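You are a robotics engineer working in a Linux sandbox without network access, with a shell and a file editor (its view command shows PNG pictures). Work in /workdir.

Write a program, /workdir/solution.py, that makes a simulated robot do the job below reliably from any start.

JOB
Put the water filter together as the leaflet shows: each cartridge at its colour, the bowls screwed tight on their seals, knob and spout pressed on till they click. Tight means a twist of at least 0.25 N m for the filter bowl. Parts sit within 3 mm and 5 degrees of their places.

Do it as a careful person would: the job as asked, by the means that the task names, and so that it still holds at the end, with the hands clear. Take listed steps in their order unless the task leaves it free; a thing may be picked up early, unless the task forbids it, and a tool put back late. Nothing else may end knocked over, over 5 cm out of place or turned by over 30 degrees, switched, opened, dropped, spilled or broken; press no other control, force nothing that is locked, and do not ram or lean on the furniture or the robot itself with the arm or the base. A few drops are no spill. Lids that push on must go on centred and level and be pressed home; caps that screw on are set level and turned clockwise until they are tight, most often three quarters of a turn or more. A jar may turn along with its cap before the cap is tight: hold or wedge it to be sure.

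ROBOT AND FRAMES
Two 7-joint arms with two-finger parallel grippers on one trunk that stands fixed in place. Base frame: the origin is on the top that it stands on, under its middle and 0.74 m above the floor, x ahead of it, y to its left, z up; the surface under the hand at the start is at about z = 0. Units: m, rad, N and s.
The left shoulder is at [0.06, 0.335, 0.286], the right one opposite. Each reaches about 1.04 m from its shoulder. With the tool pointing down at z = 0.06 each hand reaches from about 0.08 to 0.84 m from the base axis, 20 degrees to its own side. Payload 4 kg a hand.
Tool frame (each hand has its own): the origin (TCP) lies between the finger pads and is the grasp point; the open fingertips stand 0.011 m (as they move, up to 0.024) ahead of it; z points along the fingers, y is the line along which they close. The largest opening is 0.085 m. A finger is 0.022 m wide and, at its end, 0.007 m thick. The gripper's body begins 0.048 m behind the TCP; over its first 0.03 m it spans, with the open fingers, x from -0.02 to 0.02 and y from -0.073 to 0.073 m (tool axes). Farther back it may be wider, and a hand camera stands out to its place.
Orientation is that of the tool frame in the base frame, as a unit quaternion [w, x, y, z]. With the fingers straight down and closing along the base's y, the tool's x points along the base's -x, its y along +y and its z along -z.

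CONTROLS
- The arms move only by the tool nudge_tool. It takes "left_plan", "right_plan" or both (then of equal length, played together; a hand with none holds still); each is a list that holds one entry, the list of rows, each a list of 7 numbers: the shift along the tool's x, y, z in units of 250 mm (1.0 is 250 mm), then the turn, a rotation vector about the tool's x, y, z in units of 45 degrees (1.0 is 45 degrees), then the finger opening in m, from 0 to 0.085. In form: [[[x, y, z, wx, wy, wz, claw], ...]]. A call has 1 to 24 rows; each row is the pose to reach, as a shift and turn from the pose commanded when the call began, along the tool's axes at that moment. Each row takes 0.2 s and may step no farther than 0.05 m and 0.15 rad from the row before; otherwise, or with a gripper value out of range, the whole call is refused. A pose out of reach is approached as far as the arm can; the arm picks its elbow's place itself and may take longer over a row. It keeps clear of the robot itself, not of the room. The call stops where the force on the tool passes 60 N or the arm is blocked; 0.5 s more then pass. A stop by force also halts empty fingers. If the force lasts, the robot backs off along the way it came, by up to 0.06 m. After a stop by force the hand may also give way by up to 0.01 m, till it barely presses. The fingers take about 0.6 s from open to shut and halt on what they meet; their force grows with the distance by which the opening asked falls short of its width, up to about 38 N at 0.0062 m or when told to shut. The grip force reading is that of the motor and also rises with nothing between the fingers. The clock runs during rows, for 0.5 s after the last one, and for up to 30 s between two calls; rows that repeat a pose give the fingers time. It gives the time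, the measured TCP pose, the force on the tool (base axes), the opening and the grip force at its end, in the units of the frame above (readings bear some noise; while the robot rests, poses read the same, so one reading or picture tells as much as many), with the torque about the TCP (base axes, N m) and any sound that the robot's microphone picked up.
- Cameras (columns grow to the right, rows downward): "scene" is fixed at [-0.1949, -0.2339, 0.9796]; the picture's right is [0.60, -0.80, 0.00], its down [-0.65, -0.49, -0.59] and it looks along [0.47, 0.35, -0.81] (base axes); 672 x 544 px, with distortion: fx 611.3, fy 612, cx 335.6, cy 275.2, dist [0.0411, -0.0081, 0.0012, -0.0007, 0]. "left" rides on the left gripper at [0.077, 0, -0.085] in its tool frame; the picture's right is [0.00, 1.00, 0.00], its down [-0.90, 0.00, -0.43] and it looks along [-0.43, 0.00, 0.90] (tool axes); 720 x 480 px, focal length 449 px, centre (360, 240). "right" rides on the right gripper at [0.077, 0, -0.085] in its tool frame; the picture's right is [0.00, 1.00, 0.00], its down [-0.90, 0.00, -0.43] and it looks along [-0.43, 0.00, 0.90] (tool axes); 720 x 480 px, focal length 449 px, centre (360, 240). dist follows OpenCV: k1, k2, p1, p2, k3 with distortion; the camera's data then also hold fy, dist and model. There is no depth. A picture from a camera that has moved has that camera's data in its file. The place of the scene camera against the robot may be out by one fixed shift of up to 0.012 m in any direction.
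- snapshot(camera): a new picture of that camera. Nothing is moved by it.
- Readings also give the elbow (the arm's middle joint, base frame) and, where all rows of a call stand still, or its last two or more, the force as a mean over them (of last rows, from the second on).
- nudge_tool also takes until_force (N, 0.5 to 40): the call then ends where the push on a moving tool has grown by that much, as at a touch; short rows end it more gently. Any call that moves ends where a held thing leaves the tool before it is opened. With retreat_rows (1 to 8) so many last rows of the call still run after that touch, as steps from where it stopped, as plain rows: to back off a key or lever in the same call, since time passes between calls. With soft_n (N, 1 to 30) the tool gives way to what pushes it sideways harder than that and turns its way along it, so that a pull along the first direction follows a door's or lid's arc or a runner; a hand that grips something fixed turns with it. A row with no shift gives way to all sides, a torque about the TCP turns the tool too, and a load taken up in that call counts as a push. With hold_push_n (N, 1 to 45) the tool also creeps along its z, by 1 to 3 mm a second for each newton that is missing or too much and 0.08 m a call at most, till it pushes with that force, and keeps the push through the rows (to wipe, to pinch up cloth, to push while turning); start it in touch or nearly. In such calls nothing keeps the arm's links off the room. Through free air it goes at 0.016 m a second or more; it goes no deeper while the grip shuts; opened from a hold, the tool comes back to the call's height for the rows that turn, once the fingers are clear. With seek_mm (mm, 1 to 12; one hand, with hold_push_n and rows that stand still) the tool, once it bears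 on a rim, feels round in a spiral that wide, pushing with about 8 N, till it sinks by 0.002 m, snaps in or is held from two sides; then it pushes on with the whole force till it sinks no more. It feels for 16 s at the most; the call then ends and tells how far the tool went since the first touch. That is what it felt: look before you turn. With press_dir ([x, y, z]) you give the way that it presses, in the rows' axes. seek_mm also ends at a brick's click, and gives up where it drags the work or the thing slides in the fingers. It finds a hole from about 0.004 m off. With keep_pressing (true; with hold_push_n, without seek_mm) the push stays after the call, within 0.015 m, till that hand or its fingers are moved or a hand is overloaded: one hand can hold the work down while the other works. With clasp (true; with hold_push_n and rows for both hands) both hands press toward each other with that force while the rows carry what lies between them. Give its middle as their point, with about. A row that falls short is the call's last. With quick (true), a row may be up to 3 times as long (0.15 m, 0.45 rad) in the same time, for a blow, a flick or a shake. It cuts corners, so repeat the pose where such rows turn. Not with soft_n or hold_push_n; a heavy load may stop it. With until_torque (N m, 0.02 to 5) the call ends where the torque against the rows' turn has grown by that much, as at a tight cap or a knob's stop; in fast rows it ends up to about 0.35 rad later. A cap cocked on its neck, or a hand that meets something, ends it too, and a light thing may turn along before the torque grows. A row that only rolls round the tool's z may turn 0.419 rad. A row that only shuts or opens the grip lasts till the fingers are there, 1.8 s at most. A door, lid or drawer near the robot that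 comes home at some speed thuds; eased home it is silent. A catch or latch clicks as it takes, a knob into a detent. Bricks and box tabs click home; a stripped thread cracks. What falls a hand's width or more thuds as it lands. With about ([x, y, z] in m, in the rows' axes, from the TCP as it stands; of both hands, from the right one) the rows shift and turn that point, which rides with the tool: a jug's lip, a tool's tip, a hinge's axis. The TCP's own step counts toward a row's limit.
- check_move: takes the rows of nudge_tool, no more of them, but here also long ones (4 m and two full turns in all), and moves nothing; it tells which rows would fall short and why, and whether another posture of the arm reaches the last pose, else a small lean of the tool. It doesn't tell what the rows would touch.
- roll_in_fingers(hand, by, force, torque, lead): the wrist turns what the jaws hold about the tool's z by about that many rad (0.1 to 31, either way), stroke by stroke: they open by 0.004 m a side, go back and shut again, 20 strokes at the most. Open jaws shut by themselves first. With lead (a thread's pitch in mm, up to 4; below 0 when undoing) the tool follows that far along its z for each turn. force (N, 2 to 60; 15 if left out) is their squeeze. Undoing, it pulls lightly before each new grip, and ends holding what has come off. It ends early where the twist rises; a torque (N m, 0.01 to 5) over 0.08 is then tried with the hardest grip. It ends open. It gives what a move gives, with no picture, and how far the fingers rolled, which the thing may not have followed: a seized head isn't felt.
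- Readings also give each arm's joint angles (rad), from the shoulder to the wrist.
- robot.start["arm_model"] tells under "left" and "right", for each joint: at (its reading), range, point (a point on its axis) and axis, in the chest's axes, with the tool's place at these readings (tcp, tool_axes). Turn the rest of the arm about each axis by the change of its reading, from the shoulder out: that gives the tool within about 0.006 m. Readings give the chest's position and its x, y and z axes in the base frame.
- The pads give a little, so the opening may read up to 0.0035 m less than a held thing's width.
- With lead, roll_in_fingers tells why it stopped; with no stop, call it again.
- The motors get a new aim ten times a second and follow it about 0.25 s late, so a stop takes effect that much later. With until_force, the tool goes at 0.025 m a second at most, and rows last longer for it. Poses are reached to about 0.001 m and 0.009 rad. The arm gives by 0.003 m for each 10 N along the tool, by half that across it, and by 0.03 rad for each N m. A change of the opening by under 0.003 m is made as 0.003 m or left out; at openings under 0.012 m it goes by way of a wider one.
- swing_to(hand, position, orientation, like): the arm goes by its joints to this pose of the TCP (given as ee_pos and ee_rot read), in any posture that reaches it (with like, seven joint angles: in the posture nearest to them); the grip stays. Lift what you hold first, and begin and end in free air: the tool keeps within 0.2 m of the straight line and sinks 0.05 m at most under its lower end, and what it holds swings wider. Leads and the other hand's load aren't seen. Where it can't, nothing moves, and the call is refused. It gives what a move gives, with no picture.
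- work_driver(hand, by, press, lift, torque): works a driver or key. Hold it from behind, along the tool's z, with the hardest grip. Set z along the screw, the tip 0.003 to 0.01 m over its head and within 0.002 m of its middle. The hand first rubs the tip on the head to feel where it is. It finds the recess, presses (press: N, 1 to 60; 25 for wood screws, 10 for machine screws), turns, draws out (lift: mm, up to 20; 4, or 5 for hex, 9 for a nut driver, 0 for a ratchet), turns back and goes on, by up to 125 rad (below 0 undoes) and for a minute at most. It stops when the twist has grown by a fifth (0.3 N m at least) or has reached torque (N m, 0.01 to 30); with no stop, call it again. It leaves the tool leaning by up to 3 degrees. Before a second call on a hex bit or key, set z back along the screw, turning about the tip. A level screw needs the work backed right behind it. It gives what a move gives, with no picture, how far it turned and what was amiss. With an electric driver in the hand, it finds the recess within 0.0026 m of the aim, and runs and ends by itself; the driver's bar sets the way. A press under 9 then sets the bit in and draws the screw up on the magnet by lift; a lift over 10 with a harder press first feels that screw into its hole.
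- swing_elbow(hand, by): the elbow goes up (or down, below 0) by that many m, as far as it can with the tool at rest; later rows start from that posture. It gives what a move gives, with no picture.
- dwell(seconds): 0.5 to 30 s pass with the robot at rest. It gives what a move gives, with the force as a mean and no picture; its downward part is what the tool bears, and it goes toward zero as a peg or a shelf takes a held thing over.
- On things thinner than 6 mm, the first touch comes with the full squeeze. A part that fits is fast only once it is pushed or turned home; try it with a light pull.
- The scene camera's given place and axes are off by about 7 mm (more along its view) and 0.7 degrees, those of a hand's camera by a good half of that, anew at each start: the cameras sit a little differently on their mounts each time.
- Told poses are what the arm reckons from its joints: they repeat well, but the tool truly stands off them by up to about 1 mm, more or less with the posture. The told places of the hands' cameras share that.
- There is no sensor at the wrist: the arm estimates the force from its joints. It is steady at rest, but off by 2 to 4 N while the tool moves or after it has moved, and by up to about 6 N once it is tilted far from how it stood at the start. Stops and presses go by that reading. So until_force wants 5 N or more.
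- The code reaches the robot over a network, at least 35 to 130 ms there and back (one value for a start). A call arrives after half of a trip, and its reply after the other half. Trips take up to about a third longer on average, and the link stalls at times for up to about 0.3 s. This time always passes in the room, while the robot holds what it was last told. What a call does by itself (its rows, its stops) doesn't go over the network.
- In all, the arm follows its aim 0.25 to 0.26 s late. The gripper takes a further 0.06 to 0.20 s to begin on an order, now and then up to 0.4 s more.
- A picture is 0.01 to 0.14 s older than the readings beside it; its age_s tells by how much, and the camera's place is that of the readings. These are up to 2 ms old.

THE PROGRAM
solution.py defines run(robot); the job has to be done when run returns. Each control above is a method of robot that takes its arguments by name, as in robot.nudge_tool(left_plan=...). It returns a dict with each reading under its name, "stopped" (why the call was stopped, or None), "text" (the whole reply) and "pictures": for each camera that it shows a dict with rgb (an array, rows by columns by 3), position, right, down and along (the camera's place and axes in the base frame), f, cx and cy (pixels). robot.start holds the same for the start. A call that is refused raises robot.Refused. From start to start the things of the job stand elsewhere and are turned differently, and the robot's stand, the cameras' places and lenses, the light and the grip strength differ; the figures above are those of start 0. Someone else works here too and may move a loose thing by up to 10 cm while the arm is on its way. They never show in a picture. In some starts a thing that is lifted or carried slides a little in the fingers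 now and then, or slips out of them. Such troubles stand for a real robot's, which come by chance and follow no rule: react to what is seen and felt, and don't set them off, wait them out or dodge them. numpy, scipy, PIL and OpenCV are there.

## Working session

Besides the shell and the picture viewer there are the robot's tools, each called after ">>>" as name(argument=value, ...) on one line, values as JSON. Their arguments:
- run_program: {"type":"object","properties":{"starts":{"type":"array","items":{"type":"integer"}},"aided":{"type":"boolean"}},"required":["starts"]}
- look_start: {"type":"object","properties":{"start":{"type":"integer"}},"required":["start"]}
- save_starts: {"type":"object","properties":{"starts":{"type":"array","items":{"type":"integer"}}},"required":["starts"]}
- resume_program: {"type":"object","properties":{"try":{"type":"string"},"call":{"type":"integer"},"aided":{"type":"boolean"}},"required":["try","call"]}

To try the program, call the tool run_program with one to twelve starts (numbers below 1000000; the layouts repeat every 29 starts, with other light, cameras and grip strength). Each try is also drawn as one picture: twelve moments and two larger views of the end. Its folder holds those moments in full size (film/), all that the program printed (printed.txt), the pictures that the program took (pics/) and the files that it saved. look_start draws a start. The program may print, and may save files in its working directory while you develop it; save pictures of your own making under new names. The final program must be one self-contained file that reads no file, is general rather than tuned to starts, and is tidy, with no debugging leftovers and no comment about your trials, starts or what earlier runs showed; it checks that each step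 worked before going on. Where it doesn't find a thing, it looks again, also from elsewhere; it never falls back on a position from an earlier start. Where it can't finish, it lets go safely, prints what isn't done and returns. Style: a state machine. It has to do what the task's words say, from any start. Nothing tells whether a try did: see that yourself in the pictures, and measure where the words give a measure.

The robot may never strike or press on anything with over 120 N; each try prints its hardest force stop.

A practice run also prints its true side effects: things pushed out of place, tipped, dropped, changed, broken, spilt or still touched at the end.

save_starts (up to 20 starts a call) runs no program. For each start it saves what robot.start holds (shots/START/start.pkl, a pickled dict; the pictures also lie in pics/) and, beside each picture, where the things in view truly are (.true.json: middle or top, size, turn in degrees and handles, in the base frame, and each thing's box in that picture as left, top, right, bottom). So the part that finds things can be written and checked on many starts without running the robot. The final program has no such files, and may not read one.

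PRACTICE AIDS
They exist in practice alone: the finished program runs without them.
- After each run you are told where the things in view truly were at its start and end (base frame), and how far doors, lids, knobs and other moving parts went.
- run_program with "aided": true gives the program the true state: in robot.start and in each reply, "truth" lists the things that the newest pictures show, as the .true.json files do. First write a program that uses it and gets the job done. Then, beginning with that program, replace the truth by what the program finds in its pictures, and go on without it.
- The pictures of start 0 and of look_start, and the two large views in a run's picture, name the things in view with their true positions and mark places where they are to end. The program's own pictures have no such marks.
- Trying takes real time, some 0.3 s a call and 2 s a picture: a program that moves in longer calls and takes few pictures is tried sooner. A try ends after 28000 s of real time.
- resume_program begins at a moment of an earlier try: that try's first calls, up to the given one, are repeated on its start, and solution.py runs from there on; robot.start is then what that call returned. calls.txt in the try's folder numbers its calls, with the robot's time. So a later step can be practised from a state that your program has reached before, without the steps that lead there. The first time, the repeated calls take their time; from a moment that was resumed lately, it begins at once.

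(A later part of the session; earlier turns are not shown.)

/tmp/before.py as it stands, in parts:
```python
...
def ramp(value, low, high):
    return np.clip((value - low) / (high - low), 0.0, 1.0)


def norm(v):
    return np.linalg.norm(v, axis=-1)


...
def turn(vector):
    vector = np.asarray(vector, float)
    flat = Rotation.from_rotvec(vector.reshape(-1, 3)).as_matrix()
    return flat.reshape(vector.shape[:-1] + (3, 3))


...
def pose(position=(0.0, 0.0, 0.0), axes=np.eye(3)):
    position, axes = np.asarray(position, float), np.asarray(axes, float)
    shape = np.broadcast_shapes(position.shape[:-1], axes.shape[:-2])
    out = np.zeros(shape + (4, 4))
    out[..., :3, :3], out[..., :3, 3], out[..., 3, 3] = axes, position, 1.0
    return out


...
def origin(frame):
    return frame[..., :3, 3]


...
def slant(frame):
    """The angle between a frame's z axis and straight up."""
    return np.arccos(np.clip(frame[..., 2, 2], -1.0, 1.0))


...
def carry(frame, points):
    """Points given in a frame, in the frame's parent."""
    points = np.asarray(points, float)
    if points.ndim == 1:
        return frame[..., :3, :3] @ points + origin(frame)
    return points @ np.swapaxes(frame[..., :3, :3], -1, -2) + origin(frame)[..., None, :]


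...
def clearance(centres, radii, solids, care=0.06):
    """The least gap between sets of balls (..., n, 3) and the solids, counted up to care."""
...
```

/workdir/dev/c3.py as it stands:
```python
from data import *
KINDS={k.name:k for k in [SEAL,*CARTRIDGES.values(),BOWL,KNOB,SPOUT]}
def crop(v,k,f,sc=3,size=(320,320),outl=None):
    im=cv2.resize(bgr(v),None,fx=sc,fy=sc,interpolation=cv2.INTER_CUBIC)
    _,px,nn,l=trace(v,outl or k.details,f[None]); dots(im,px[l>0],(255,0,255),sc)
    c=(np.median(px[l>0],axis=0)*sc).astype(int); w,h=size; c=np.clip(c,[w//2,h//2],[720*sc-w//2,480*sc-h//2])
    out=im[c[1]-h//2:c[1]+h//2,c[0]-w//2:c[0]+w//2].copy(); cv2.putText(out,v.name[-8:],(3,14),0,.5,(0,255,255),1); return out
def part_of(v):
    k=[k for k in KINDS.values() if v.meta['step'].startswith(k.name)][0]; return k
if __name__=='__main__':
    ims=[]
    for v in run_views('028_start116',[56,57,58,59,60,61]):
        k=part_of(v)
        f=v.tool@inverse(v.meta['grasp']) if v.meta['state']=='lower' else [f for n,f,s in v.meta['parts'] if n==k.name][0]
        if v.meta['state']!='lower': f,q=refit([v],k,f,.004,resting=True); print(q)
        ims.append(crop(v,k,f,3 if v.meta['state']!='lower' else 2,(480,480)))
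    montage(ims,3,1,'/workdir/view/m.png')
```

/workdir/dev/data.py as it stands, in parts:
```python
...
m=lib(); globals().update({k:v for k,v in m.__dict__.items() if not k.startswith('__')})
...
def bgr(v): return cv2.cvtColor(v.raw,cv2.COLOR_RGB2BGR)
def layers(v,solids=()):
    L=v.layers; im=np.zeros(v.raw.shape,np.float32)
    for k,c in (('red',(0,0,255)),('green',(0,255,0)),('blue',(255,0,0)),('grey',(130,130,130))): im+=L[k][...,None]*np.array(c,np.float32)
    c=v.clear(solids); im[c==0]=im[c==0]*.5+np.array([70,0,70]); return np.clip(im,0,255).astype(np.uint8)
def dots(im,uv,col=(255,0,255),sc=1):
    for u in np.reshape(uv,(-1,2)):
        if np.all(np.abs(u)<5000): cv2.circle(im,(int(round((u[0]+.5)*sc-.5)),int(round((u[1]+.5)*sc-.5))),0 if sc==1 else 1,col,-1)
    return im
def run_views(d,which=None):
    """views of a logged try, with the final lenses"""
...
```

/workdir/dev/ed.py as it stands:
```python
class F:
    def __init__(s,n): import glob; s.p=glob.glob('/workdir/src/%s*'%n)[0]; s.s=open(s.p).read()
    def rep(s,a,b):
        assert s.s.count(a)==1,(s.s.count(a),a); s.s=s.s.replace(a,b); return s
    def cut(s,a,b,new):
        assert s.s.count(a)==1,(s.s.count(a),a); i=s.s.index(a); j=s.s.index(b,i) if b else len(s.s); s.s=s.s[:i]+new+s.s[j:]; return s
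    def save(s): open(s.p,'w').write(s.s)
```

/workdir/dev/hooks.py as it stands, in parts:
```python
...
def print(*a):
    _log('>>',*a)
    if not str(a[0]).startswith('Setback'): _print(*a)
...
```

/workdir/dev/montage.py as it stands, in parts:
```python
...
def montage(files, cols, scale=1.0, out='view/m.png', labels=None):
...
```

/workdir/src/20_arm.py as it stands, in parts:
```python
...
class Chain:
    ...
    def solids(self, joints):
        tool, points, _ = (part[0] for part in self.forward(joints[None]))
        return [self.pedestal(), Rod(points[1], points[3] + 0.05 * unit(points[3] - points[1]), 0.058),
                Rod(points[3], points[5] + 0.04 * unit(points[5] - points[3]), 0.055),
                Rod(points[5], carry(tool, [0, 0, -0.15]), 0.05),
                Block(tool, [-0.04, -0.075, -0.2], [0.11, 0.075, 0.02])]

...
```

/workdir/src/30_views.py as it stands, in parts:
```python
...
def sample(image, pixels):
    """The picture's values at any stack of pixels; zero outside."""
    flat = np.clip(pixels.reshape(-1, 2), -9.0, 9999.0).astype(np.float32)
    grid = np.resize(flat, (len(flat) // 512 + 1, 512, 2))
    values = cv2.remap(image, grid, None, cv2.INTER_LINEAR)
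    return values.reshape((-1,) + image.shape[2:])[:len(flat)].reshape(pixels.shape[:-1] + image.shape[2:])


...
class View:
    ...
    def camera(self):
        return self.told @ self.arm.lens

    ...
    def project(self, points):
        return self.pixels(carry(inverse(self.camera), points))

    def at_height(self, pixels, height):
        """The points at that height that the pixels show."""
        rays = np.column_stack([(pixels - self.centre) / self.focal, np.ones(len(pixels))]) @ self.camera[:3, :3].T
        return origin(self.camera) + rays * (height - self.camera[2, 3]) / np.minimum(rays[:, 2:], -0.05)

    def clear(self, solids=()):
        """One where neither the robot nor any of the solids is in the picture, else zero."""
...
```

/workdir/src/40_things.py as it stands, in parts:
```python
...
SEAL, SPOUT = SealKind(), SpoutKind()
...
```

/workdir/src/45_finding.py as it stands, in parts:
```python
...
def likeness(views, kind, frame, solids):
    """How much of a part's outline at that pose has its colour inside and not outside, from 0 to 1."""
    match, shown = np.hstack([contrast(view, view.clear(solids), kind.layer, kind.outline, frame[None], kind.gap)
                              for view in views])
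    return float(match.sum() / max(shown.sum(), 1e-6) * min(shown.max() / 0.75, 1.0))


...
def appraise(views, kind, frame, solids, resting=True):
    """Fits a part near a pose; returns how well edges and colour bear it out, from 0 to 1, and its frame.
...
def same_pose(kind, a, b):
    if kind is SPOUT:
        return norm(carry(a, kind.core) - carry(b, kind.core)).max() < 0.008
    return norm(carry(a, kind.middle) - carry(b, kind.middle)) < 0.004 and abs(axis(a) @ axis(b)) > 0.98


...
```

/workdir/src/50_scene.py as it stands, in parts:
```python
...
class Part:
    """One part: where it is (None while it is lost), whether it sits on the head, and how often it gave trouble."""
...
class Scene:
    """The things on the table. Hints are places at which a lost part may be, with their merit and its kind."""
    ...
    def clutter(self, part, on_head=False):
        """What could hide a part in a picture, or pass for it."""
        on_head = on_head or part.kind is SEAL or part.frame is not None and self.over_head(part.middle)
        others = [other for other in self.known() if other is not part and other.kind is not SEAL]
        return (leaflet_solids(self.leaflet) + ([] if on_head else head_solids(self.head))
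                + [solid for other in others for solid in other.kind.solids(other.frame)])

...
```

```bash
cd /workdir/dev; cat > f1.py <<'E'
from c3 import *
# closest two views of the dropped spout in each 059 try, cropped
ims=[]
for n in (425,427,429,431,439,443):
    V=[v for v in run_views('059_start%d'%n,lambda x:x['state'] in('search','examine') and any('spout' in t['name'] and t['tilt']>20 for t in x['truth']))]
    out=[]
    for v in V:
        c=np.array([t for t in v.truth if 'spout' in t['name']][0]['centre']); p=v.project(c)
        out.append((v.index,v.meta['state'][0],int(1000*norm(c-origin(v.camera))),p.round().astype(int).tolist()))
    print(n,out)
    V=sorted(V,key=lambda v:norm(v.project(np.array([t for t in v.truth if 'spout' in t['name']][0]['centre']))-[360,200]))[:2]
    for v in V:
        c=np.array([t for t in v.truth if 'spout' in t['name']][0]['centre']); p=np.clip(v.project(c),[150,150],[570,330]).astype(int)
        im=bgr(v)[p[1]-150:p[1]+150,p[0]-150:p[0]+150].copy(); im=cv2.resize(im,None,fx=1.2,fy=1.2); cv2.putText(im,v.name[-6:],(3,18),0,.6,(0,255,255),2); ims.append(im)
montage(ims,4,1,'/workdir/view/m.png')
E
PYTHONPATH=. python f1.py; cat fake.py | head -40
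```

```text
import pickle,sys,glob,time
def lib(parts=None):
    ns={'__name__':'lib'}
    import types
    m=types.ModuleType('lib'); sys.modules['lib']=m
    for f in sorted(glob.glob('/workdir/src/[0-9]*.py')):
        exec(compile(open(f).read(),f,'exec'),m.__dict__)
    return m
class Fake:
    class Refused(Exception): pass
    def __init__(s,i): s.start=pickle.load(open(f'/workdir/shots/{i}/start.pkl','rb'))Traceback (most recent call last):
  File "/workdir/dev/f1.py", line 1, in <module>
    from c3 import *
  File "/workdir/dev/c3.py", line 1, in <module>
    from data import *
  File "/workdir/dev/data.py", line 3, in <module>
    from montage import montage
  File "/workdir/dev/montage.py", line 1, in <module>
    import sys, numpy as np, cv2
ModuleNotFoundError: No module named 'cv2'
```

View /workdir/view/m.png

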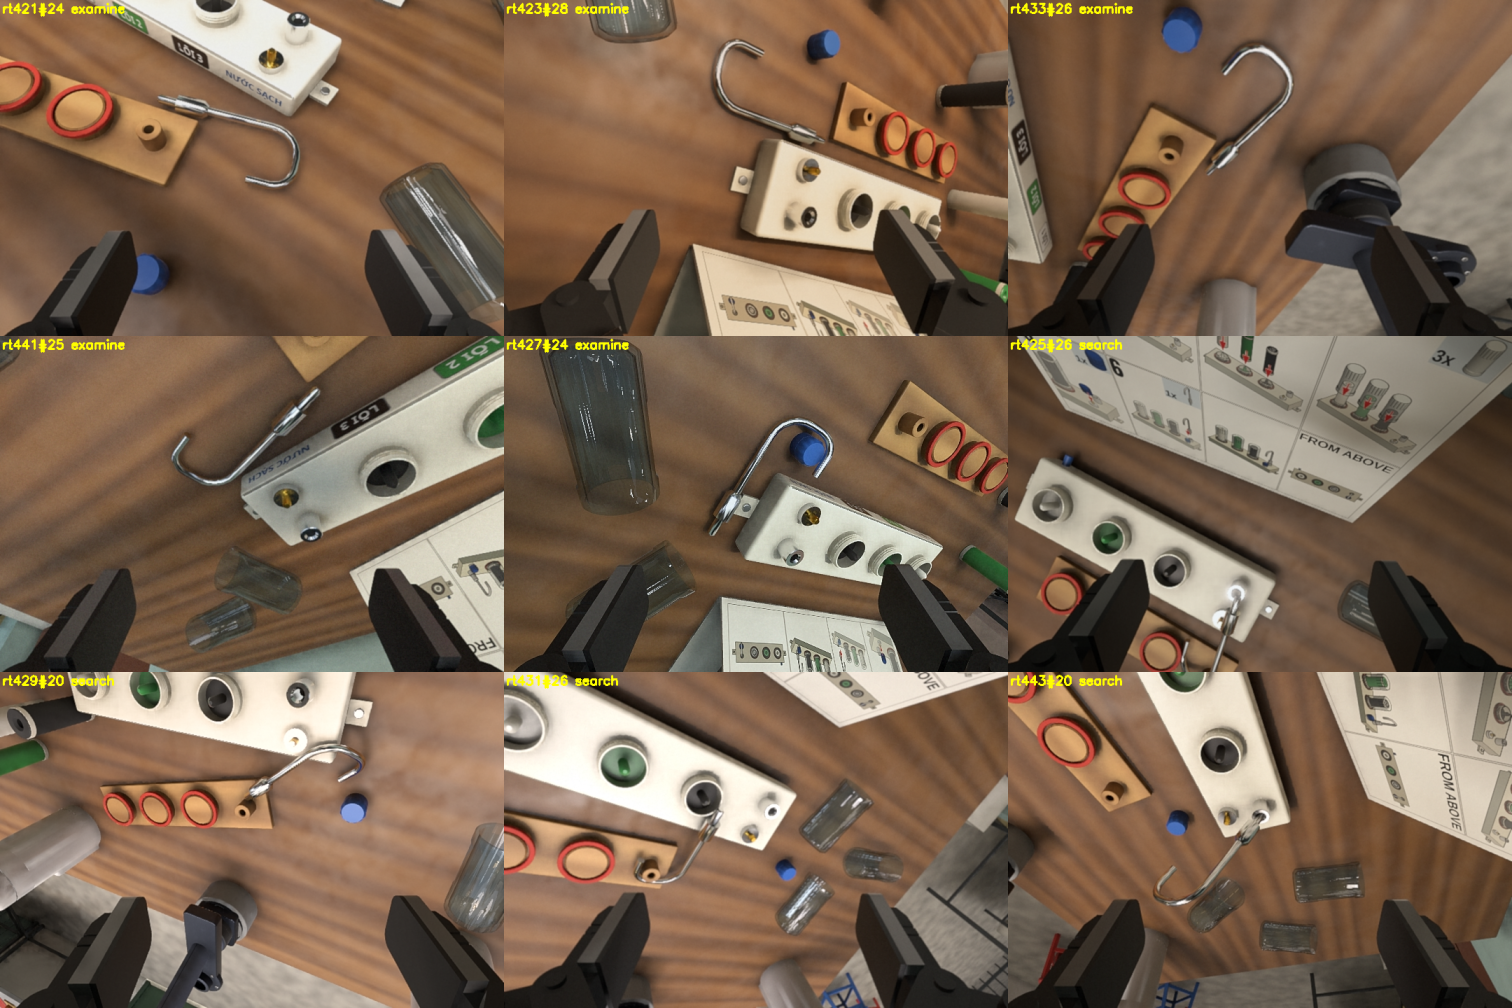

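```bash
cd /workdir/dev; echo $PYTHONPATH; which python; python f1.py
```

```text
/bin/python
425 [(21, 's', 410, [293, 232]), (22, 's', 427, [377, 261]), (23, 's', 422, [299, 220]), (24, 's', 434, [384, 210]), (25, 's', 531, [-53, 309]), (26, 's', 449, [284, 430]), (27, 'e', 425, [401, 182]), (28, 'e', 408, [447, 189]), (29, 'e', 377, [354, 35]), (30, 'e', 432, [353, 188]), (31, 's', 416, [307, 239]), (32, 's', 416, [436, 207]), (33, 's', 449, [282, 429]), (34, 'e', 425, [403, 181]), (35, 'e', 407, [447, 192]), (36, 'e', 379, [357, 36]), (37, 'e', 431, [354, 185]), (38, 's', 416, [307, 234]), (39, 's', 416, [432, 205]), (40, 's', 399, [360, 137]), (41, 's', 392, [391, 170]), (42, 's', 549, [480, 626]), (43, 's', 404, [144, -205]), (44, 's', 451, [257, 450]), (45, 's', 413, [510, 183]), (46, 's', 438, [582, 267]), (47, 'e', 324, [311, 32]), (48, 'e', 345, [225, 165]), (49, 'e', 374, [258, 200]), (50, 'e', 408, [350, 140]), (51, 's', 391, [367, 91]), (52, 's', 383, [277, 130]), (53, 's', 443, [491, 425]), (54, 'e', 297, [345, 234]), (55, 'e', 278, [322, 169]), (56, 'e', 289, [404, 220]), (57, 'e', 305, [429, 194]), (58, 's', 414, [404, 196]), (59, 's', 404, [402, 179]), (60, 's', 418, [333, 305])]
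427 [(19, 's', 442, [384, 233]), (20, 's', 424, [428, 184]), (21, 's', 411, [354, 139]), (22, 's', 425, [328, 168]), (23, 'e', 299, [323, 144]), (24, 'e', 316, [384, 213]), (25, 'e', 300, [328, 201]), (26, 'e', 301, [344, 212]), (27, 'e', 310, [317, 196]), (28, 'e', 327, [370, 219]), (29, 'e', 299, [322, 161]), (30, 'e', 307, [311, 176]), (31, 'e', 327, [338, 214])]
429 [(19, 's', 420, [401, 237]), (20, 's', 379, [430, 157]), (21, 's', 577, [672, 320]), (22, 's', 424, [357, 172]), (23, 's', 425, [362, 173]), (24, 's', 580, [149, 362]), (25, 's', 414, [319, 224]), (26, 's', 409, [431, 155]), (27, 's', 440, [598, 176]), (28, 's', 406, [467, 176]), (29, 's', 363, [501, 79]), (30, 's', 519, [882, 527]), (31, 's', 461, [585, 304]), (32, 's', 339, [620, -35]), (33, 's', 428, [604, -18]), (34, 's', 435, [360, -88]), (35, 's', 534, [788, 151]), (36, 's', 645, [25, 476]), (37, 's', 516, [512, 404]), (38, 's', 498, [294, 446]), (39, 's', 441, [345, 107]), (40, 's', 466, [378, 215]), (41, 's', 517, [564, 403]), (42, 's', 748, [631, 448]), (43, 's', 515, [337, -276]), (44, 's', 361, [-85, -226]), (45, 's', 507, [230, 421]), (46, 's', 451, [754, 314]), (47, 's', 479, [253, 422]), (48, 's', 526, [-220, 231]), (49, 's', 461, [351, -82])]
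431 [(25, 's', 428, [286, 290]), (26, 's', 401, [241, 250]), (27, 's', 519, [429, 482]), (28, 's', 424, [438, -40]), (29, 's', 393, [318, 125]), (30, 's', 372, [327, 84]), (31, 's', 412, [327, 191]), (32, 's', 397, [352, 162]), (33, 's', 642, [93, 268]), (34, 's', 468, [221, 146]), (35, 's', 415, [519, 159]), (36, 's', 405, [410, 74]), (37, 's', 430, [445, 207]), (38, 's', 519, [1283, 283]), (39, 's', 455, [116, 648]), (40, 's', 443, [536, 371]), (41, 's', 650, [664, 470]), (42, 's', 477, [549, 118]), (43, 's', 537, [507, 211]), (44, 's', 535, [193, 517]), (45, 's', 430, [-15, 166]), (46, 's', 533, [102, 514]), (47, 's', 468, [-8, 6]), (48, 's', 663, [843, 522]), (49, 's', 518, [70, 776])]
439 [(19, 's', 421, [335, 258]), (20, 's', 436, [420, 223]), (21, 's', 503, [725, 123]), (22, 's', 598, [502, 378]), (23, 's', 422, [368, 182]), (24, 's', 433, [357, 194]), (25, 's', 432, [286, 221]), (26, 's', 383, [205, 96]), (27, 's', 512, [-157, -170]), (28, 's', 717, [459, 389]), (29, 's', 409, [372, 124]), (30, 's', 401, [327, 131]), (31, 's', 404, [368, 112]), (32, 's', 452, [295, 204]), (33, 's', 558, [-79, 706]), (34, 's', 717, [233, 560]), (35, 's', 421, [702, 88]), (36, 's', 437, [639, 324]), (37, 'e', 639, [181, 541]), (38, 's', 579, [-280, 106]), (39, 's', 725, [20, 290]), (40, 's', 520, [337, 442]), (41, 's', 332, [322, 532]), (42, 's', 421, [144, 513]), (43, 's', 593, [71, 73]), (44, 's', 409, [360, 158]), (45, 's', 412, [330, 163]), (46, 's', 441, [175, 429]), (47, 's', 382, [-1, 24]), (48, 's', 420, [402, 64]), (49, 's', 382, [454, 195]), (50, 's', 432, [290, 101]), (51, 'e', 422, [399, 259]), (52, 'e', 352, [177, 83]), (53, 'e', 379, [183, 154]), (54, 'e', 441, [399, 187])]
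443 [(19, 's', 336, [378, 259]), (20, 's', 362, [287, 260]), (21, 's', 436, [703, 386]), (22, 's', 386, [411, 629]), (23, 's', 423, [-123, 165]), (24, 's', 515, [-1, 446]), (25, 's', 418, [735, 148]), (26, 's', 676, [703, 389]), (27, 's', 620, [892, 526]), (28, 's', 436, [499, -737]), (29, 's', 407, [85, 765]), (30, 's', 265, [654, -367]), (31, 's', 429, [308, 583]), (32, 's', 681, [1158, -373]), (33, 's', 489, [26, 167]), (34, 's', 435, [706, -22]), (35, 's', 480, [684, 34]), (36, 's', 325, [197, 48]), (37, 's', 308, [280, -27]), (38, 's', 459, [-44, 100]), (39, 's', 540, [325, 460]), (40, 's', 449, [210, 366]), (41, 's', 355, [69, 153]), (42, 's', 411, [120, 316]), (43, 's', 498, [346, 406]), (44, 'e', 231, [324, -28]), (45, 'e', 266, [151, 218]), (46, 'e', 424, [390, 268]), (47, 'e', 387, [484, 268]), (48, 's', 342, [553, 228]), (49, 's', 407, [399, 302]), (50, 's', 480, [671, 497]), (51, 's', 408, [735, 61]), (52, 's', 382, [-40, -599]), (53, 's', 422, [-22, 366])]
```

View /workdir/view/m.png

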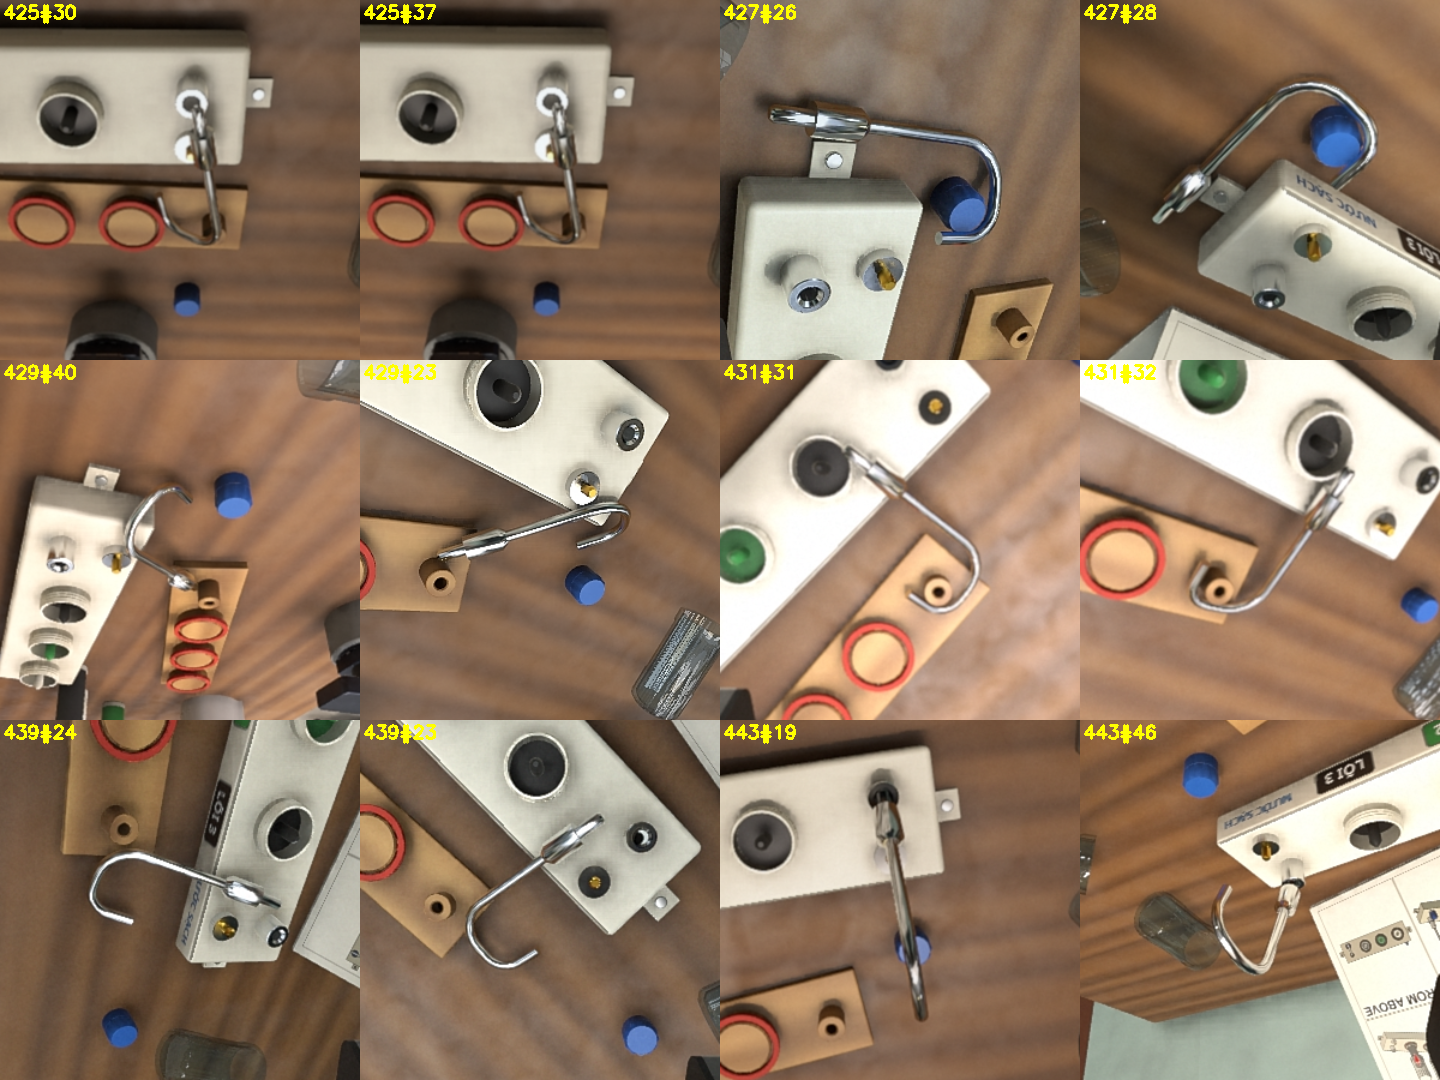

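```bash
cd /workdir/dev; cat > f2.py <<'E'
from c3 import *
ims=[]
for n,ii in ((425,(21,22)),(429,(19,20)),(431,(25,26)),(439,(19,20)),(443,(19,20)),(427,(19,20))):
    for v in run_views('059_start%d'%n,ii):
        c=np.array([t for t in v.truth if 'spout' in t['name']][0]['centre']); p=np.clip(v.project(c),[150,150],[570,330]).astype(int)
        for im in (bgr(v),np.repeat((255*v.layers['streak']*v.clear()).astype(np.uint8)[...,None],3,2)):
            im=im[p[1]-125:p[1]+125,p[0]-125:p[0]+125].copy(); cv2.putText(im,v.name[-6:],(3,18),0,.6,(0,255,255),2); ims.append(im)
montage(ims,6,1,'/workdir/view/m.png')
E
python f2.py
```

```text
(no output)
```

View /workdir/view/m.png

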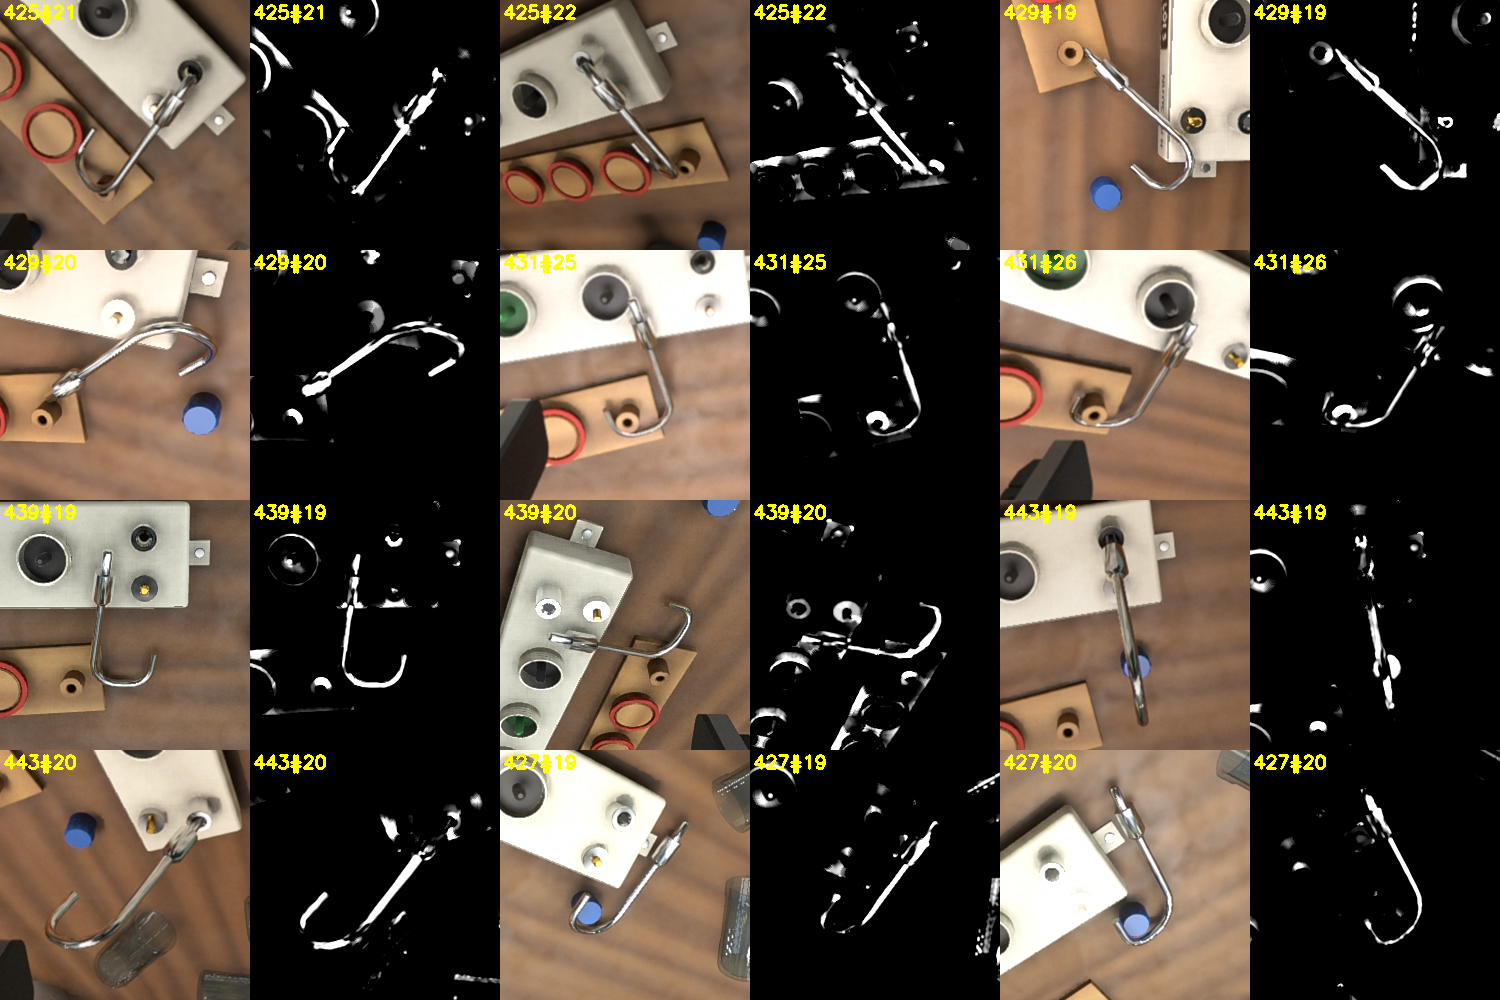

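```bash
cd /workdir; cat src/10_geometry.py
```

```text
# ---------------------------------------------------------------- geometry
# Poses are 4 x 4 matrices. Every helper takes stacks of its arguments too.

UP = np.array([0.0, 0.0, 1.0])
DOWNWARD = np.diag([-1.0, 1.0, -1.0])
HANDS = ("left", "right")


class Setback(Exception):
    """A step did not work as planned; the job looks again and goes on."""


class Refusal(Setback):
    """The robot has not taken a command."""


class Slip(Setback):
    """The held part has left the hand."""


def ramp(value, low, high):
    return np.clip((value - low) / (high - low), 0.0, 1.0)


def norm(v):
    return np.linalg.norm(v, axis=-1)


def unit(v):
    v = np.asarray(v, float)
    return v / np.maximum(norm(v), 1e-12)[..., None]


def wrap(angle):
    return (angle + np.pi) % (2 * np.pi) - np.pi


def turn(vector):
    vector = np.asarray(vector, float)
    flat = Rotation.from_rotvec(vector.reshape(-1, 3)).as_matrix()
    return flat.reshape(vector.shape[:-1] + (3, 3))


def turn_vector(matrix):
    flat = Rotation.from_matrix(matrix.reshape(-1, 3, 3)).as_rotvec()
    return flat.reshape(matrix.shape[:-2] + (3,))


def spin(angle):
    return turn(np.multiply.outer(angle, UP))


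def lean(angle):
    return turn(np.multiply.outer(angle, [0.0, 1.0, 0.0]))


def least_turn(a, b):
    """The smallest rotation vector that takes direction a to direction b."""
    cross = np.cross(a, b)
    angle = np.arctan2(norm(cross), np.sum(a * b, axis=-1))
    return unit(cross + [0.0, 1e-11, 0.0]) * angle[..., None]


def pose(position=(0.0, 0.0, 0.0), axes=np.eye(3)):
    position, axes = np.asarray(position, float), np.asarray(axes, float)
    shape = np.broadcast_shapes(position.shape[:-1], axes.shape[:-2])
    out = np.zeros(shape + (4, 4))
    out[..., :3, :3], out[..., :3, 3], out[..., 3, 3] = axes, position, 1.0
    return out


def along(position, direction):
    """A pose whose z axis points in the direction."""
    return pose(position, turn(least_turn(UP, unit(direction))))


def origin(frame):
    return frame[..., :3, 3]


def axis(frame, index=2):
    return frame[..., :3, index]


def heading(vector):
    return np.arctan2(vector[..., 1], vector[..., 0])


def slant(frame):
    """The angle between a frame's z axis and straight up."""
    return np.arccos(np.clip(frame[..., 2, 2], -1.0, 1.0))


def shifted(frame, shift):
    return pose(origin(frame) + shift, frame[..., :3, :3])


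def raised(frame, height):
    return shifted(frame, np.multiply.outer(height, UP))


def carry(frame, points):
    """Points given in a frame, in the frame's parent."""
    points = np.asarray(points, float)
    if points.ndim == 1:
        return frame[..., :3, :3] @ points + origin(frame)
    return points @ np.swapaxes(frame[..., :3, :3], -1, -2) + origin(frame)[..., None, :]


def inverse(frame):
    return np.linalg.inv(frame)


def between(a, b, share):
    """Poses on the straight way from a to b."""
    share = np.asarray(share, float)[..., None]
    twist = turn_vector(np.swapaxes(a[..., :3, :3], -1, -2) @ b[..., :3, :3])
    return pose(origin(a) + share * (origin(b) - origin(a)), a[..., :3, :3] @ turn(share * twist))


def apart(a, b):
    """The distance and the angle between two poses."""
    relative = inverse(a) @ b
    return norm(origin(relative)), norm(turn_vector(relative[..., :3, :3]))


class Rod:
    """A solid cylinder."""

    def __init__(self, a, b, radius):
        a, b = np.asarray(a, float), np.asarray(b, float)
        self.middle, self.axis, self.half, self.radius = (a + b) / 2, unit(b - a), norm(b - a) / 2, radius
        self.bound = math.hypot(self.half, radius)

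    def distance(self, points):
        offset = points - self.middle
        height = offset @ self.axis
        side = np.sqrt(np.maximum(np.einsum("...i,...i", offset, offset) - height ** 2, 0.0)) - self.radius
        end = np.abs(height) - self.half
        return np.hypot(np.maximum(side, 0.0), np.maximum(end, 0.0)) + np.minimum(np.maximum(side, end), 0.0)

    def corners(self):
        ring = self.radius * axis(spin(np.arange(16) * np.pi / 8), 0)
        return carry(along(self.middle, self.axis), np.vstack([ring - self.half * UP, ring + self.half * UP]))


class Block:
    """A solid box between two corners given in a frame."""

    def __init__(self, frame, low, high):
        low, high = np.asarray(low, float), np.asarray(high, float)
        self.middle, self.axes, self.half = carry(frame, (low + high) / 2), frame[:3, :3], (high - low) / 2
        self.bound = norm(self.half)

    def distance(self, points):
        over = np.abs((points - self.middle) @ self.axes) - self.half
        return norm(np.maximum(over, 0.0)) + np.minimum(over.max(axis=-1), 0.0)

    def corners(self):
        return self.middle + (np.array(list(itertools.product((-1, 1), repeat=3))) * self.half) @ self.axes.T


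def clearance(centres, radii, solids, care=0.06):
    """The least gap between sets of balls (..., n, 3) and the solids, counted up to care."""
    flat = centres.reshape(-1, 3)
    sizes = np.broadcast_to(radii, centres.shape[:-1]).ravel()
    gap = np.full(len(flat), care)
    square = np.einsum("ij,ij->i", flat, flat)
    for solid in solids:
        reach = solid.bound + care + sizes
        near = np.flatnonzero(square - 2 * flat @ solid.middle + solid.middle @ solid.middle < reach * reach)
        gap[near] = np.minimum(gap[near], solid.distance(flat[near]) - sizes[near])
    return gap.reshape(centres.shape[:-1]).min(axis=-1, initial=care)
```

```bash
cd /workdir/dev; cat > f3.py <<'E'
from c3 import *
def scene_of(v):
    x=v.meta; s=Scene(v.arm.rig); s.head=x['heads'][x['hand']]; s.leaflet=x['leaflet']; s.board=x['board']
    for p,(n,f,seated) in zip(s.parts,x['parts']): p.frame,p.seated=f,seated
    return s
def err(v,f):
    t=[t for t in v.truth if 'spout' in t['name']]
    if not t: return 'no truth'
    t=t[0]; return '%5.1f tilt %3.0f/%d'%(1000*norm(carry(f,[0.0285,0,0.0755])-t['centre']),np.degrees(slant(f)),t['tilt'])
def tumbled(views, bearers):
    """Rough poses of a spout that leans on other things: tries that creep toward its streak in all the views."""
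    line, chance, maps = SPOUT.outline[0].middles, np.random.default_rng(0), []
    for view in views:
        mask = (view.layers["streak"] * view.clear() > 0.5).astype(np.uint8)
        away = cv2.distanceTransform(1 - mask, cv2.DIST_L2, 3) * view.camera[2, 3] / view.focal
        maps.append(np.where(view.clear() > 0, ramp(away, 0.03, 0.0), 0.0).astype(np.float32))
    def misses(points):
        return np.array([0.03 * (1 - sample(near, view.project(points))) for view, near in zip(views, maps)])
    def merit(frames, width):
        points = carry(frames, line)
        return np.mean(np.exp(-misses(points) / width), axis=(0, -1)) - 20 * np.maximum(-points[..., 2].min(axis=-1), 0)
    pixels = 3 * np.argwhere(maps[-1][::3, ::3] == 1)[:, ::-1]
    seeds = np.concatenate([views[-1].at_height(pixels, height) for height in np.arange(0.004, 0.16, 0.004)])
    seeds = seeds[misses(seeds).max(axis=0) < 0.001]
    if not len(seeds): return []
    N=60000
    frames = pose(chance.choice(seeds, N), Rotation.random(N, chance).as_matrix()) @ pose(-chance.choice(line, N))
    for width, count in ((0.012,600),(0.012,600),(0.008,300),(0.008,300),(0.005,150),(0.005,150),(0.003,80),(0.003,80),(0.002,40),(0.002,40)):
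        frames = frames[np.argsort(-merit(frames, width))[:count]]
        steps = chance.normal(size=(count, 40, 6)) * width * chance.random((count,40,1))*0.6; steps[:,0]=0
        tries = frames[:, None] @ pose(SPOUT.middle+steps[..., :3], turn(steps[..., 3:] / [0.05,0.05,0.025])) @ pose(-SPOUT.middle)
        frames = tries[np.arange(count), merit(tries, width).argmax(axis=1)]
    m=merit(frames,0.002); o=np.argsort(-m)
    return frames[o],m[o],len(seeds)
if __name__=='__main__':
  for n,ii in ((425,(21,22)),(425,(23,24)),(425,(38,39)),(429,(19,20)),(429,(22,23)),(431,(25,26)),(431,(29,30)),(431,(31,32)),(439,(19,20)),(439,(23,24)),(439,(29,30)),(443,(19,20)),(443,(46,47)),(427,(19,20)),(427,(21,22)),(421,(21,22)),(441,(20,21))):
    V=list(run_views('059_start%d'%n,ii)); s=scene_of(V[0]); t=time.time()
    F,m,ns=tumbled(V,None); t=time.time()-t
    seen=[]; out=[]
    for f,q in zip(F,m):
        if len(seen)<3 and not any(same_pose(SPOUT,f,g) for g in seen):
            seen.append(f); a,g=appraise(V,SPOUT,f,s.clutter(Part(SPOUT),True),False)
            out.append('%.2f %s -> %.2f %s'%(q,err(V[0],f),a,err(V[0],g)))
    print(n,ii,ns,'%.1fs'%t,' | '.join(out))
E
python f3.py
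```

```text
425 (21, 22) 2590 0.5s 0.90   2.6 tilt  98/95 -> 0.72   3.4 tilt  96/95 | 0.88  94.1 tilt 146/95 -> 0.57  96.1 tilt 151/95 | 0.85  86.6 tilt 147/95 -> 0.61  91.3 tilt 152/95
425 (23, 24) 1822 0.4s 0.86  19.8 tilt  73/95 -> 0.52  23.2 tilt  73/95 | 0.85  21.8 tilt  65/95 -> 0.52  23.6 tilt  64/95 | 0.85   0.7 tilt 101/95 -> 0.65   0.1 tilt 100/95
425 (38, 39) 2027 0.4s 0.89   3.2 tilt 103/95 -> 0.64   6.3 tilt  97/95 | 0.86  84.1 tilt 162/95 -> 0.49  86.8 tilt 161/95 | 0.83  79.8 tilt 155/95 -> 0.54  75.3 tilt 153/95
429 (19, 20) 2134 0.4s 0.99   1.7 tilt  76/76 -> 0.64   2.0 tilt  74/76 | 0.92  43.9 tilt 118/76 -> 0.55  49.4 tilt 114/76 | 0.92  52.4 tilt 119/76 -> 0.63  60.9 tilt 110/76
429 (22, 23) 2627 0.4s 0.95   4.3 tilt  80/76 -> 0.63   2.1 tilt  76/76 | 0.92   6.1 tilt  87/76 -> 0.64   1.7 tilt  77/76 | 0.87   6.1 tilt  81/76 -> 0.63   2.1 tilt  76/76
431 (25, 26) 1743 0.4s 0.83 250.5 tilt 147/107 -> 0.00 250.5 tilt 147/107 | 0.83 255.3 tilt 150/107 -> 0.00 255.3 tilt 150/107 | 0.83 253.5 tilt 144/107 -> 0.00 253.5 tilt 144/107
431 (29, 30) 1072 0.4s 0.90   4.2 tilt 111/107 -> 0.63   2.4 tilt 109/107 | 0.87   7.6 tilt  99/107 -> 0.66   4.5 tilt 107/107 | 0.86   8.8 tilt 114/107 -> 0.65   5.8 tilt 112/107
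431 (31, 32) 1194 0.4s 0.94   4.2 tilt 109/107 -> 0.61   3.7 tilt 107/107 | 0.89  10.0 tilt 110/107 -> 0.72   5.1 tilt 107/107 | 0.88   3.1 tilt  98/107 -> 0.61   3.8 tilt 107/107
439 (19, 20) 2840 0.3s 0.96   2.1 tilt 104/106 -> 0.61   4.4 tilt 105/106 | 0.92 202.8 tilt 148/106 -> 0.49 200.1 tilt 149/106 | 0.92 250.5 tilt  59/106 -> 0.49 253.4 tilt  62/106
439 (23, 24) 1447 0.3s 0.99   5.3 tilt 101/106 -> 0.69   1.6 tilt 107/106 | 0.99   5.7 tilt 105/106 -> 0.57  12.6 tilt 103/106 | 0.98   3.2 tilt 108/106 -> 0.71   1.4 tilt 108/106
439 (29, 30) 2117 0.3s 0.98   5.0 tilt 104/106 -> 0.66   4.9 tilt 105/106 | 0.96  10.0 tilt 105/106 -> 0.64   5.7 tilt 106/106 | 0.95   6.9 tilt 107/106 -> 0.66   5.3 tilt 106/106
443 (19, 20) 2000 0.4s 0.73   7.4 tilt  33/31 -> 0.76   3.2 tilt  31/31 | 0.71  27.6 tilt  12/31 -> 0.52  28.5 tilt  11/31 | 0.70 230.2 tilt 150/31 -> 0.00 230.2 tilt 150/31
443 (46, 47) 5117 0.3s 1.00   2.8 tilt  34/31 -> 0.94   1.2 tilt  32/31 | 1.00   9.1 tilt  34/31 -> 0.94   1.2 tilt  32/31 | 0.96   8.5 tilt  32/31 -> 0.95   1.2 tilt  31/31
427 (19, 20) 1340 0.4s 0.89   2.9 tilt  94/94 -> 0.59   3.8 tilt  95/94 | 0.82 262.9 tilt  84/94 -> 0.43 265.2 tilt  84/94 | 0.81 263.9 tilt 110/94 -> 0.47 269.4 tilt 100/94
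427 (21, 22) 1708 0.4s 0.99   3.0 tilt  90/94 -> 0.74   1.6 tilt  96/94 | 0.99   1.8 tilt  97/94 -> 0.74   1.8 tilt  96/94 | 0.92   3.6 tilt  88/94 -> 0.75   1.7 tilt  96/94
421 (21, 22) 1141 0.4s 0.99   4.5 tilt  89/93 -> 0.69   1.0 tilt  92/93 | 0.97   3.9 tilt  98/93 -> 0.68   1.0 tilt  93/93 | 0.95   7.6 tilt  95/93 -> 0.64   2.7 tilt  95/93
441 (20, 21) 2967 0.4s 1.00   1.5 tilt  90/93 -> 0.79   1.8 tilt  90/93 | 1.00  12.9 tilt 102/93 -> 0.72   6.3 tilt 101/93 | 1.00  16.9 tilt 105/93 -> 0.67  12.2 tilt 104/93
```

```bash
cd /workdir/dev; cat > e6.py <<'E'
from ed import F
F('45').rep('''def fit_about(views''','''def tumbled(views, solids, bearers):
    """Rough poses of a spout that leans on the bearers: random tries creep toward its streak in all the views."""
    line, chance, reach = SPOUT.outline[0].middles, np.random.default_rng(0), 0.03
    streaks = [(view.layers["streak"] * view.clear(solids) > 0.5).astype(np.uint8) for view in views]
    maps = [ramp(cv2.distanceTransform(1 - streak, cv2.DIST_L2, 3), reach * view.focal / view.camera[2, 3], 0.0)
            for view, streak in zip(views, streaks)]

    def misses(points):
        return reach * (1 - np.array([sample(near, view.project(points)) for view, near in zip(views, maps)]))

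    def merit(frames, width):
        points = carry(frames, line)
        loose = np.abs(clearance(points, 0.004, bearers))
        return np.exp(-misses(points) / width).mean(axis=(0, -1)) - 0.2 * ramp(loose, 0.003, 0.003 + 3 * width)

    pixels = 3 * np.argwhere(streaks[0][::3, ::3])[:, ::-1]
    seeds = np.concatenate([views[0].at_height(pixels, height) for height in np.arange(0.004, 0.16, 0.004)])
    seeds = seeds[misses(seeds).max(axis=0) < 0.001]
    if not len(seeds):
        return []
    count = 60000
    frames = pose(chance.choice(seeds, count), turn(2 * chance.normal(size=(count, 3))))
    frames = frames @ pose(SPOUT.middle - chance.choice(line, count))
    for width in np.geomspace(0.014, 0.002, 12):
        frames = frames[np.argsort(-merit(frames @ pose(-SPOUT.middle), width))[:round(4e6 * width ** 2)]]
        steps = 0.6 * width * np.linspace(0.0, 1.0, 40)[:, None] * chance.normal(size=(len(frames), 40, 6))
        tries = frames[:, None] @ pose(steps[..., :3], turn(steps[..., 3:] * [20, 20, 40]))
        frames = tries[np.arange(len(tries)), merit(tries @ pose(-SPOUT.middle), width).argmax(axis=1)]
    return list(frames[:8] @ pose(-SPOUT.middle))


def fit_about(views''').save()
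E
python e6.py; cat > f4.py <<'E'
from f3 import scene_of,err
from c3 import *
if __name__=='__main__':
  for n,ii in ((425,(21,22)),(425,(23,24)),(425,(38,39)),(425,(54,55)),(429,(19,20)),(429,(22,23)),(429,(25,26)),(431,(25,26)),(431,(29,30)),(431,(31,32)),(439,(19,20)),(439,(23,24)),(439,(29,30)),(443,(19,20)),(443,(46,47)),(427,(19,20)),(427,(21,22)),(427,(23,24)),(421,(21,22)),(441,(20,21)),(441,(22,23)),(423,(25,26)),(433,(21,22))):
    V=list(run_views('059_start%d'%n,ii)); s=scene_of(V[0]); s.spout.frame=pose([9,9,0]); t=time.time(); cl=s.clutter(s.spout,True)
    F=tumbled(V,cl,s.solids(s.spout)); t=time.time()-t
    seen=[]; out=[]
    for f in F:
        if not any(same_pose(SPOUT,f,g) for g in seen):
            seen.append(f); a,g=appraise(V,SPOUT,f,cl,False)
            out.append((a,'%s -> %.2f L%.2f %s'%(err(V[0],f)[:5],a,likeness(V,SPOUT,g,cl),err(V[0],g))))
    print(n,ii,'%.1fs'%t,len(out),' | '.join(o for a,o in sorted(out,reverse=True)[:3]))
E
python f4.py
```

```text
425 (21, 22) 5.4s 2   2.1 -> 0.74 L0.62   3.6 tilt  96/95 |  13.6 -> 0.64 L0.49   8.2 tilt  92/95
425 (23, 24) 4.3s 6   2.4 -> 0.77 L0.52   1.7 tilt  95/95 |   8.2 -> 0.76 L0.54   2.1 tilt  96/95 |   6.3 -> 0.66 L0.54   1.2 tilt 100/95
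425 (38, 39) 4.1s 4   5.0 -> 0.64 L0.47   6.2 tilt  97/95 |   3.4 -> 0.64 L0.47   6.3 tilt  97/95 |  86.2 -> 0.53 L0.46  90.8 tilt 156/95
425 (54, 55) 4.2s 2   2.6 -> 0.74 L0.68   2.5 tilt  95/95 |   5.4 -> 0.73 L0.68   2.4 tilt  95/95
429 (19, 20) 3.6s 3   2.1 -> 0.66 L0.61   2.6 tilt  73/76 |  47.7 -> 0.62 L0.45  57.7 tilt 113/76 |  71.9 -> 0.52 L0.37  64.7 tilt 175/76
429 (22, 23) 3.8s 1   2.5 -> 0.63 L0.49   2.0 tilt  76/76
429 (25, 26) 3.4s 1   1.1 -> 0.62 L0.50   3.7 tilt  79/76
431 (25, 26) 3.5s 1   2.1 -> 0.71 L0.42   4.3 tilt 106/107
431 (29, 30) 3.6s 2   4.5 -> 0.64 L0.48   3.4 tilt 107/107 |   3.7 -> 0.63 L0.49   2.9 tilt 107/107
431 (31, 32) 4.1s 1   4.4 -> 0.61 L0.44   3.8 tilt 107/107
439 (19, 20) 5.1s 4 194.5 -> 0.70 L0.06 196.6 tilt 147/106 | 198.2 -> 0.62 L0.40 194.8 tilt 142/106 |   2.6 -> 0.61 L0.45   4.5 tilt 105/106
439 (23, 24) 3.5s 1   4.9 -> 0.65 L0.53   5.8 tilt 110/106
439 (29, 30) 3.4s 1   3.4 -> 0.64 L0.61   5.7 tilt 107/106
443 (19, 20) 4.9s 5   4.4 -> 0.75 L0.53   3.1 tilt  31/31 |  57.6 -> 0.52 L0.36  53.4 tilt  32/31 |  27.6 -> 0.51 L0.37  20.2 tilt  11/31
443 (46, 47) 3.7s 2   5.1 -> 0.95 L0.16   1.2 tilt  31/31 |  41.4 -> 0.57 L0.31  41.7 tilt 141/31
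427 (19, 20) 5.2s 3 267.1 -> 0.46 L0.29 267.8 tilt 100/94 | 269.8 -> 0.45 L0.29 269.9 tilt  98/94 | 261.5 -> 0.45 L0.25 261.4 tilt  86/94
427 (21, 22) 4.8s 4 225.5 -> 0.64 L0.27 226.4 tilt 145/94 | 224.4 -> 0.50 L0.40 223.1 tilt 142/94 | 226.3 -> 0.47 L0.36 226.9 tilt 153/94
427 (23, 24) 3.6s 3   7.0 -> 0.74 L0.72   1.0 tilt  94/94 |   9.8 -> 0.67 L0.63   0.6 tilt  97/94 |  79.8 -> 0.37 L0.22  75.5 tilt 166/94
421 (21, 22) 3.7s 1   2.8 -> 0.68 L0.49   1.0 tilt  93/93
441 (20, 21) 3.6s 4   3.3 -> 0.79 L0.79   1.8 tilt  91/93 |  11.6 -> 0.73 L0.79   5.8 tilt  95/93 |  11.6 -> 0.72 L0.69   6.5 tilt 101/93
441 (22, 23) 3.5s 1   3.8 -> 0.49 L0.33   5.6 tilt  92/93
423 (25, 26) 3.6s 3   3.1 -> 0.73 L0.62   3.2 tilt  94/93 |   6.8 -> 0.72 L0.63   3.2 tilt  95/93 |  10.1 -> 0.62 L0.53   6.1 tilt 100/93
433 (21, 22) 3.0s 2   2.2 -> 0.66 L0.59   4.0 tilt  91/93 |   7.1 -> 0.58 L0.41   5.6 tilt  99/93
```

```bash
cd /workdir/dev; cat > f5.py <<'E'
from f3 import scene_of,err
from c3 import *
ims=[]
for n,ii in ((427,(19,20)),(427,(21,22)),(439,(19,20))):
    V=list(run_views('059_start%d'%n,ii)); s=scene_of(V[0]); s.spout.frame=pose([9,9,0]); cl=s.clutter(s.spout,True)
    F=tumbled(V,cl,s.solids(s.spout))
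    for v in V:
        im=bgr(v); c=v.clear(cl); im[c==0]=im[c==0]//2; im[v.layers['streak']*c>.5]=(0,255,255)
        for f in F[:8]: dots(im,v.project(carry(f,SPOUT.outline[0].middles)),(255,0,255),1); [cv2.circle(im,tuple(int(a) for a in p),2,(255,0,255),-1) for p in v.project(carry(f,SPOUT.outline[0].middles))]
        ims.append(im)
montage(ims,2,1,'/workdir/view/m.png')
E
python f5.py
```

```text
(no output)
```

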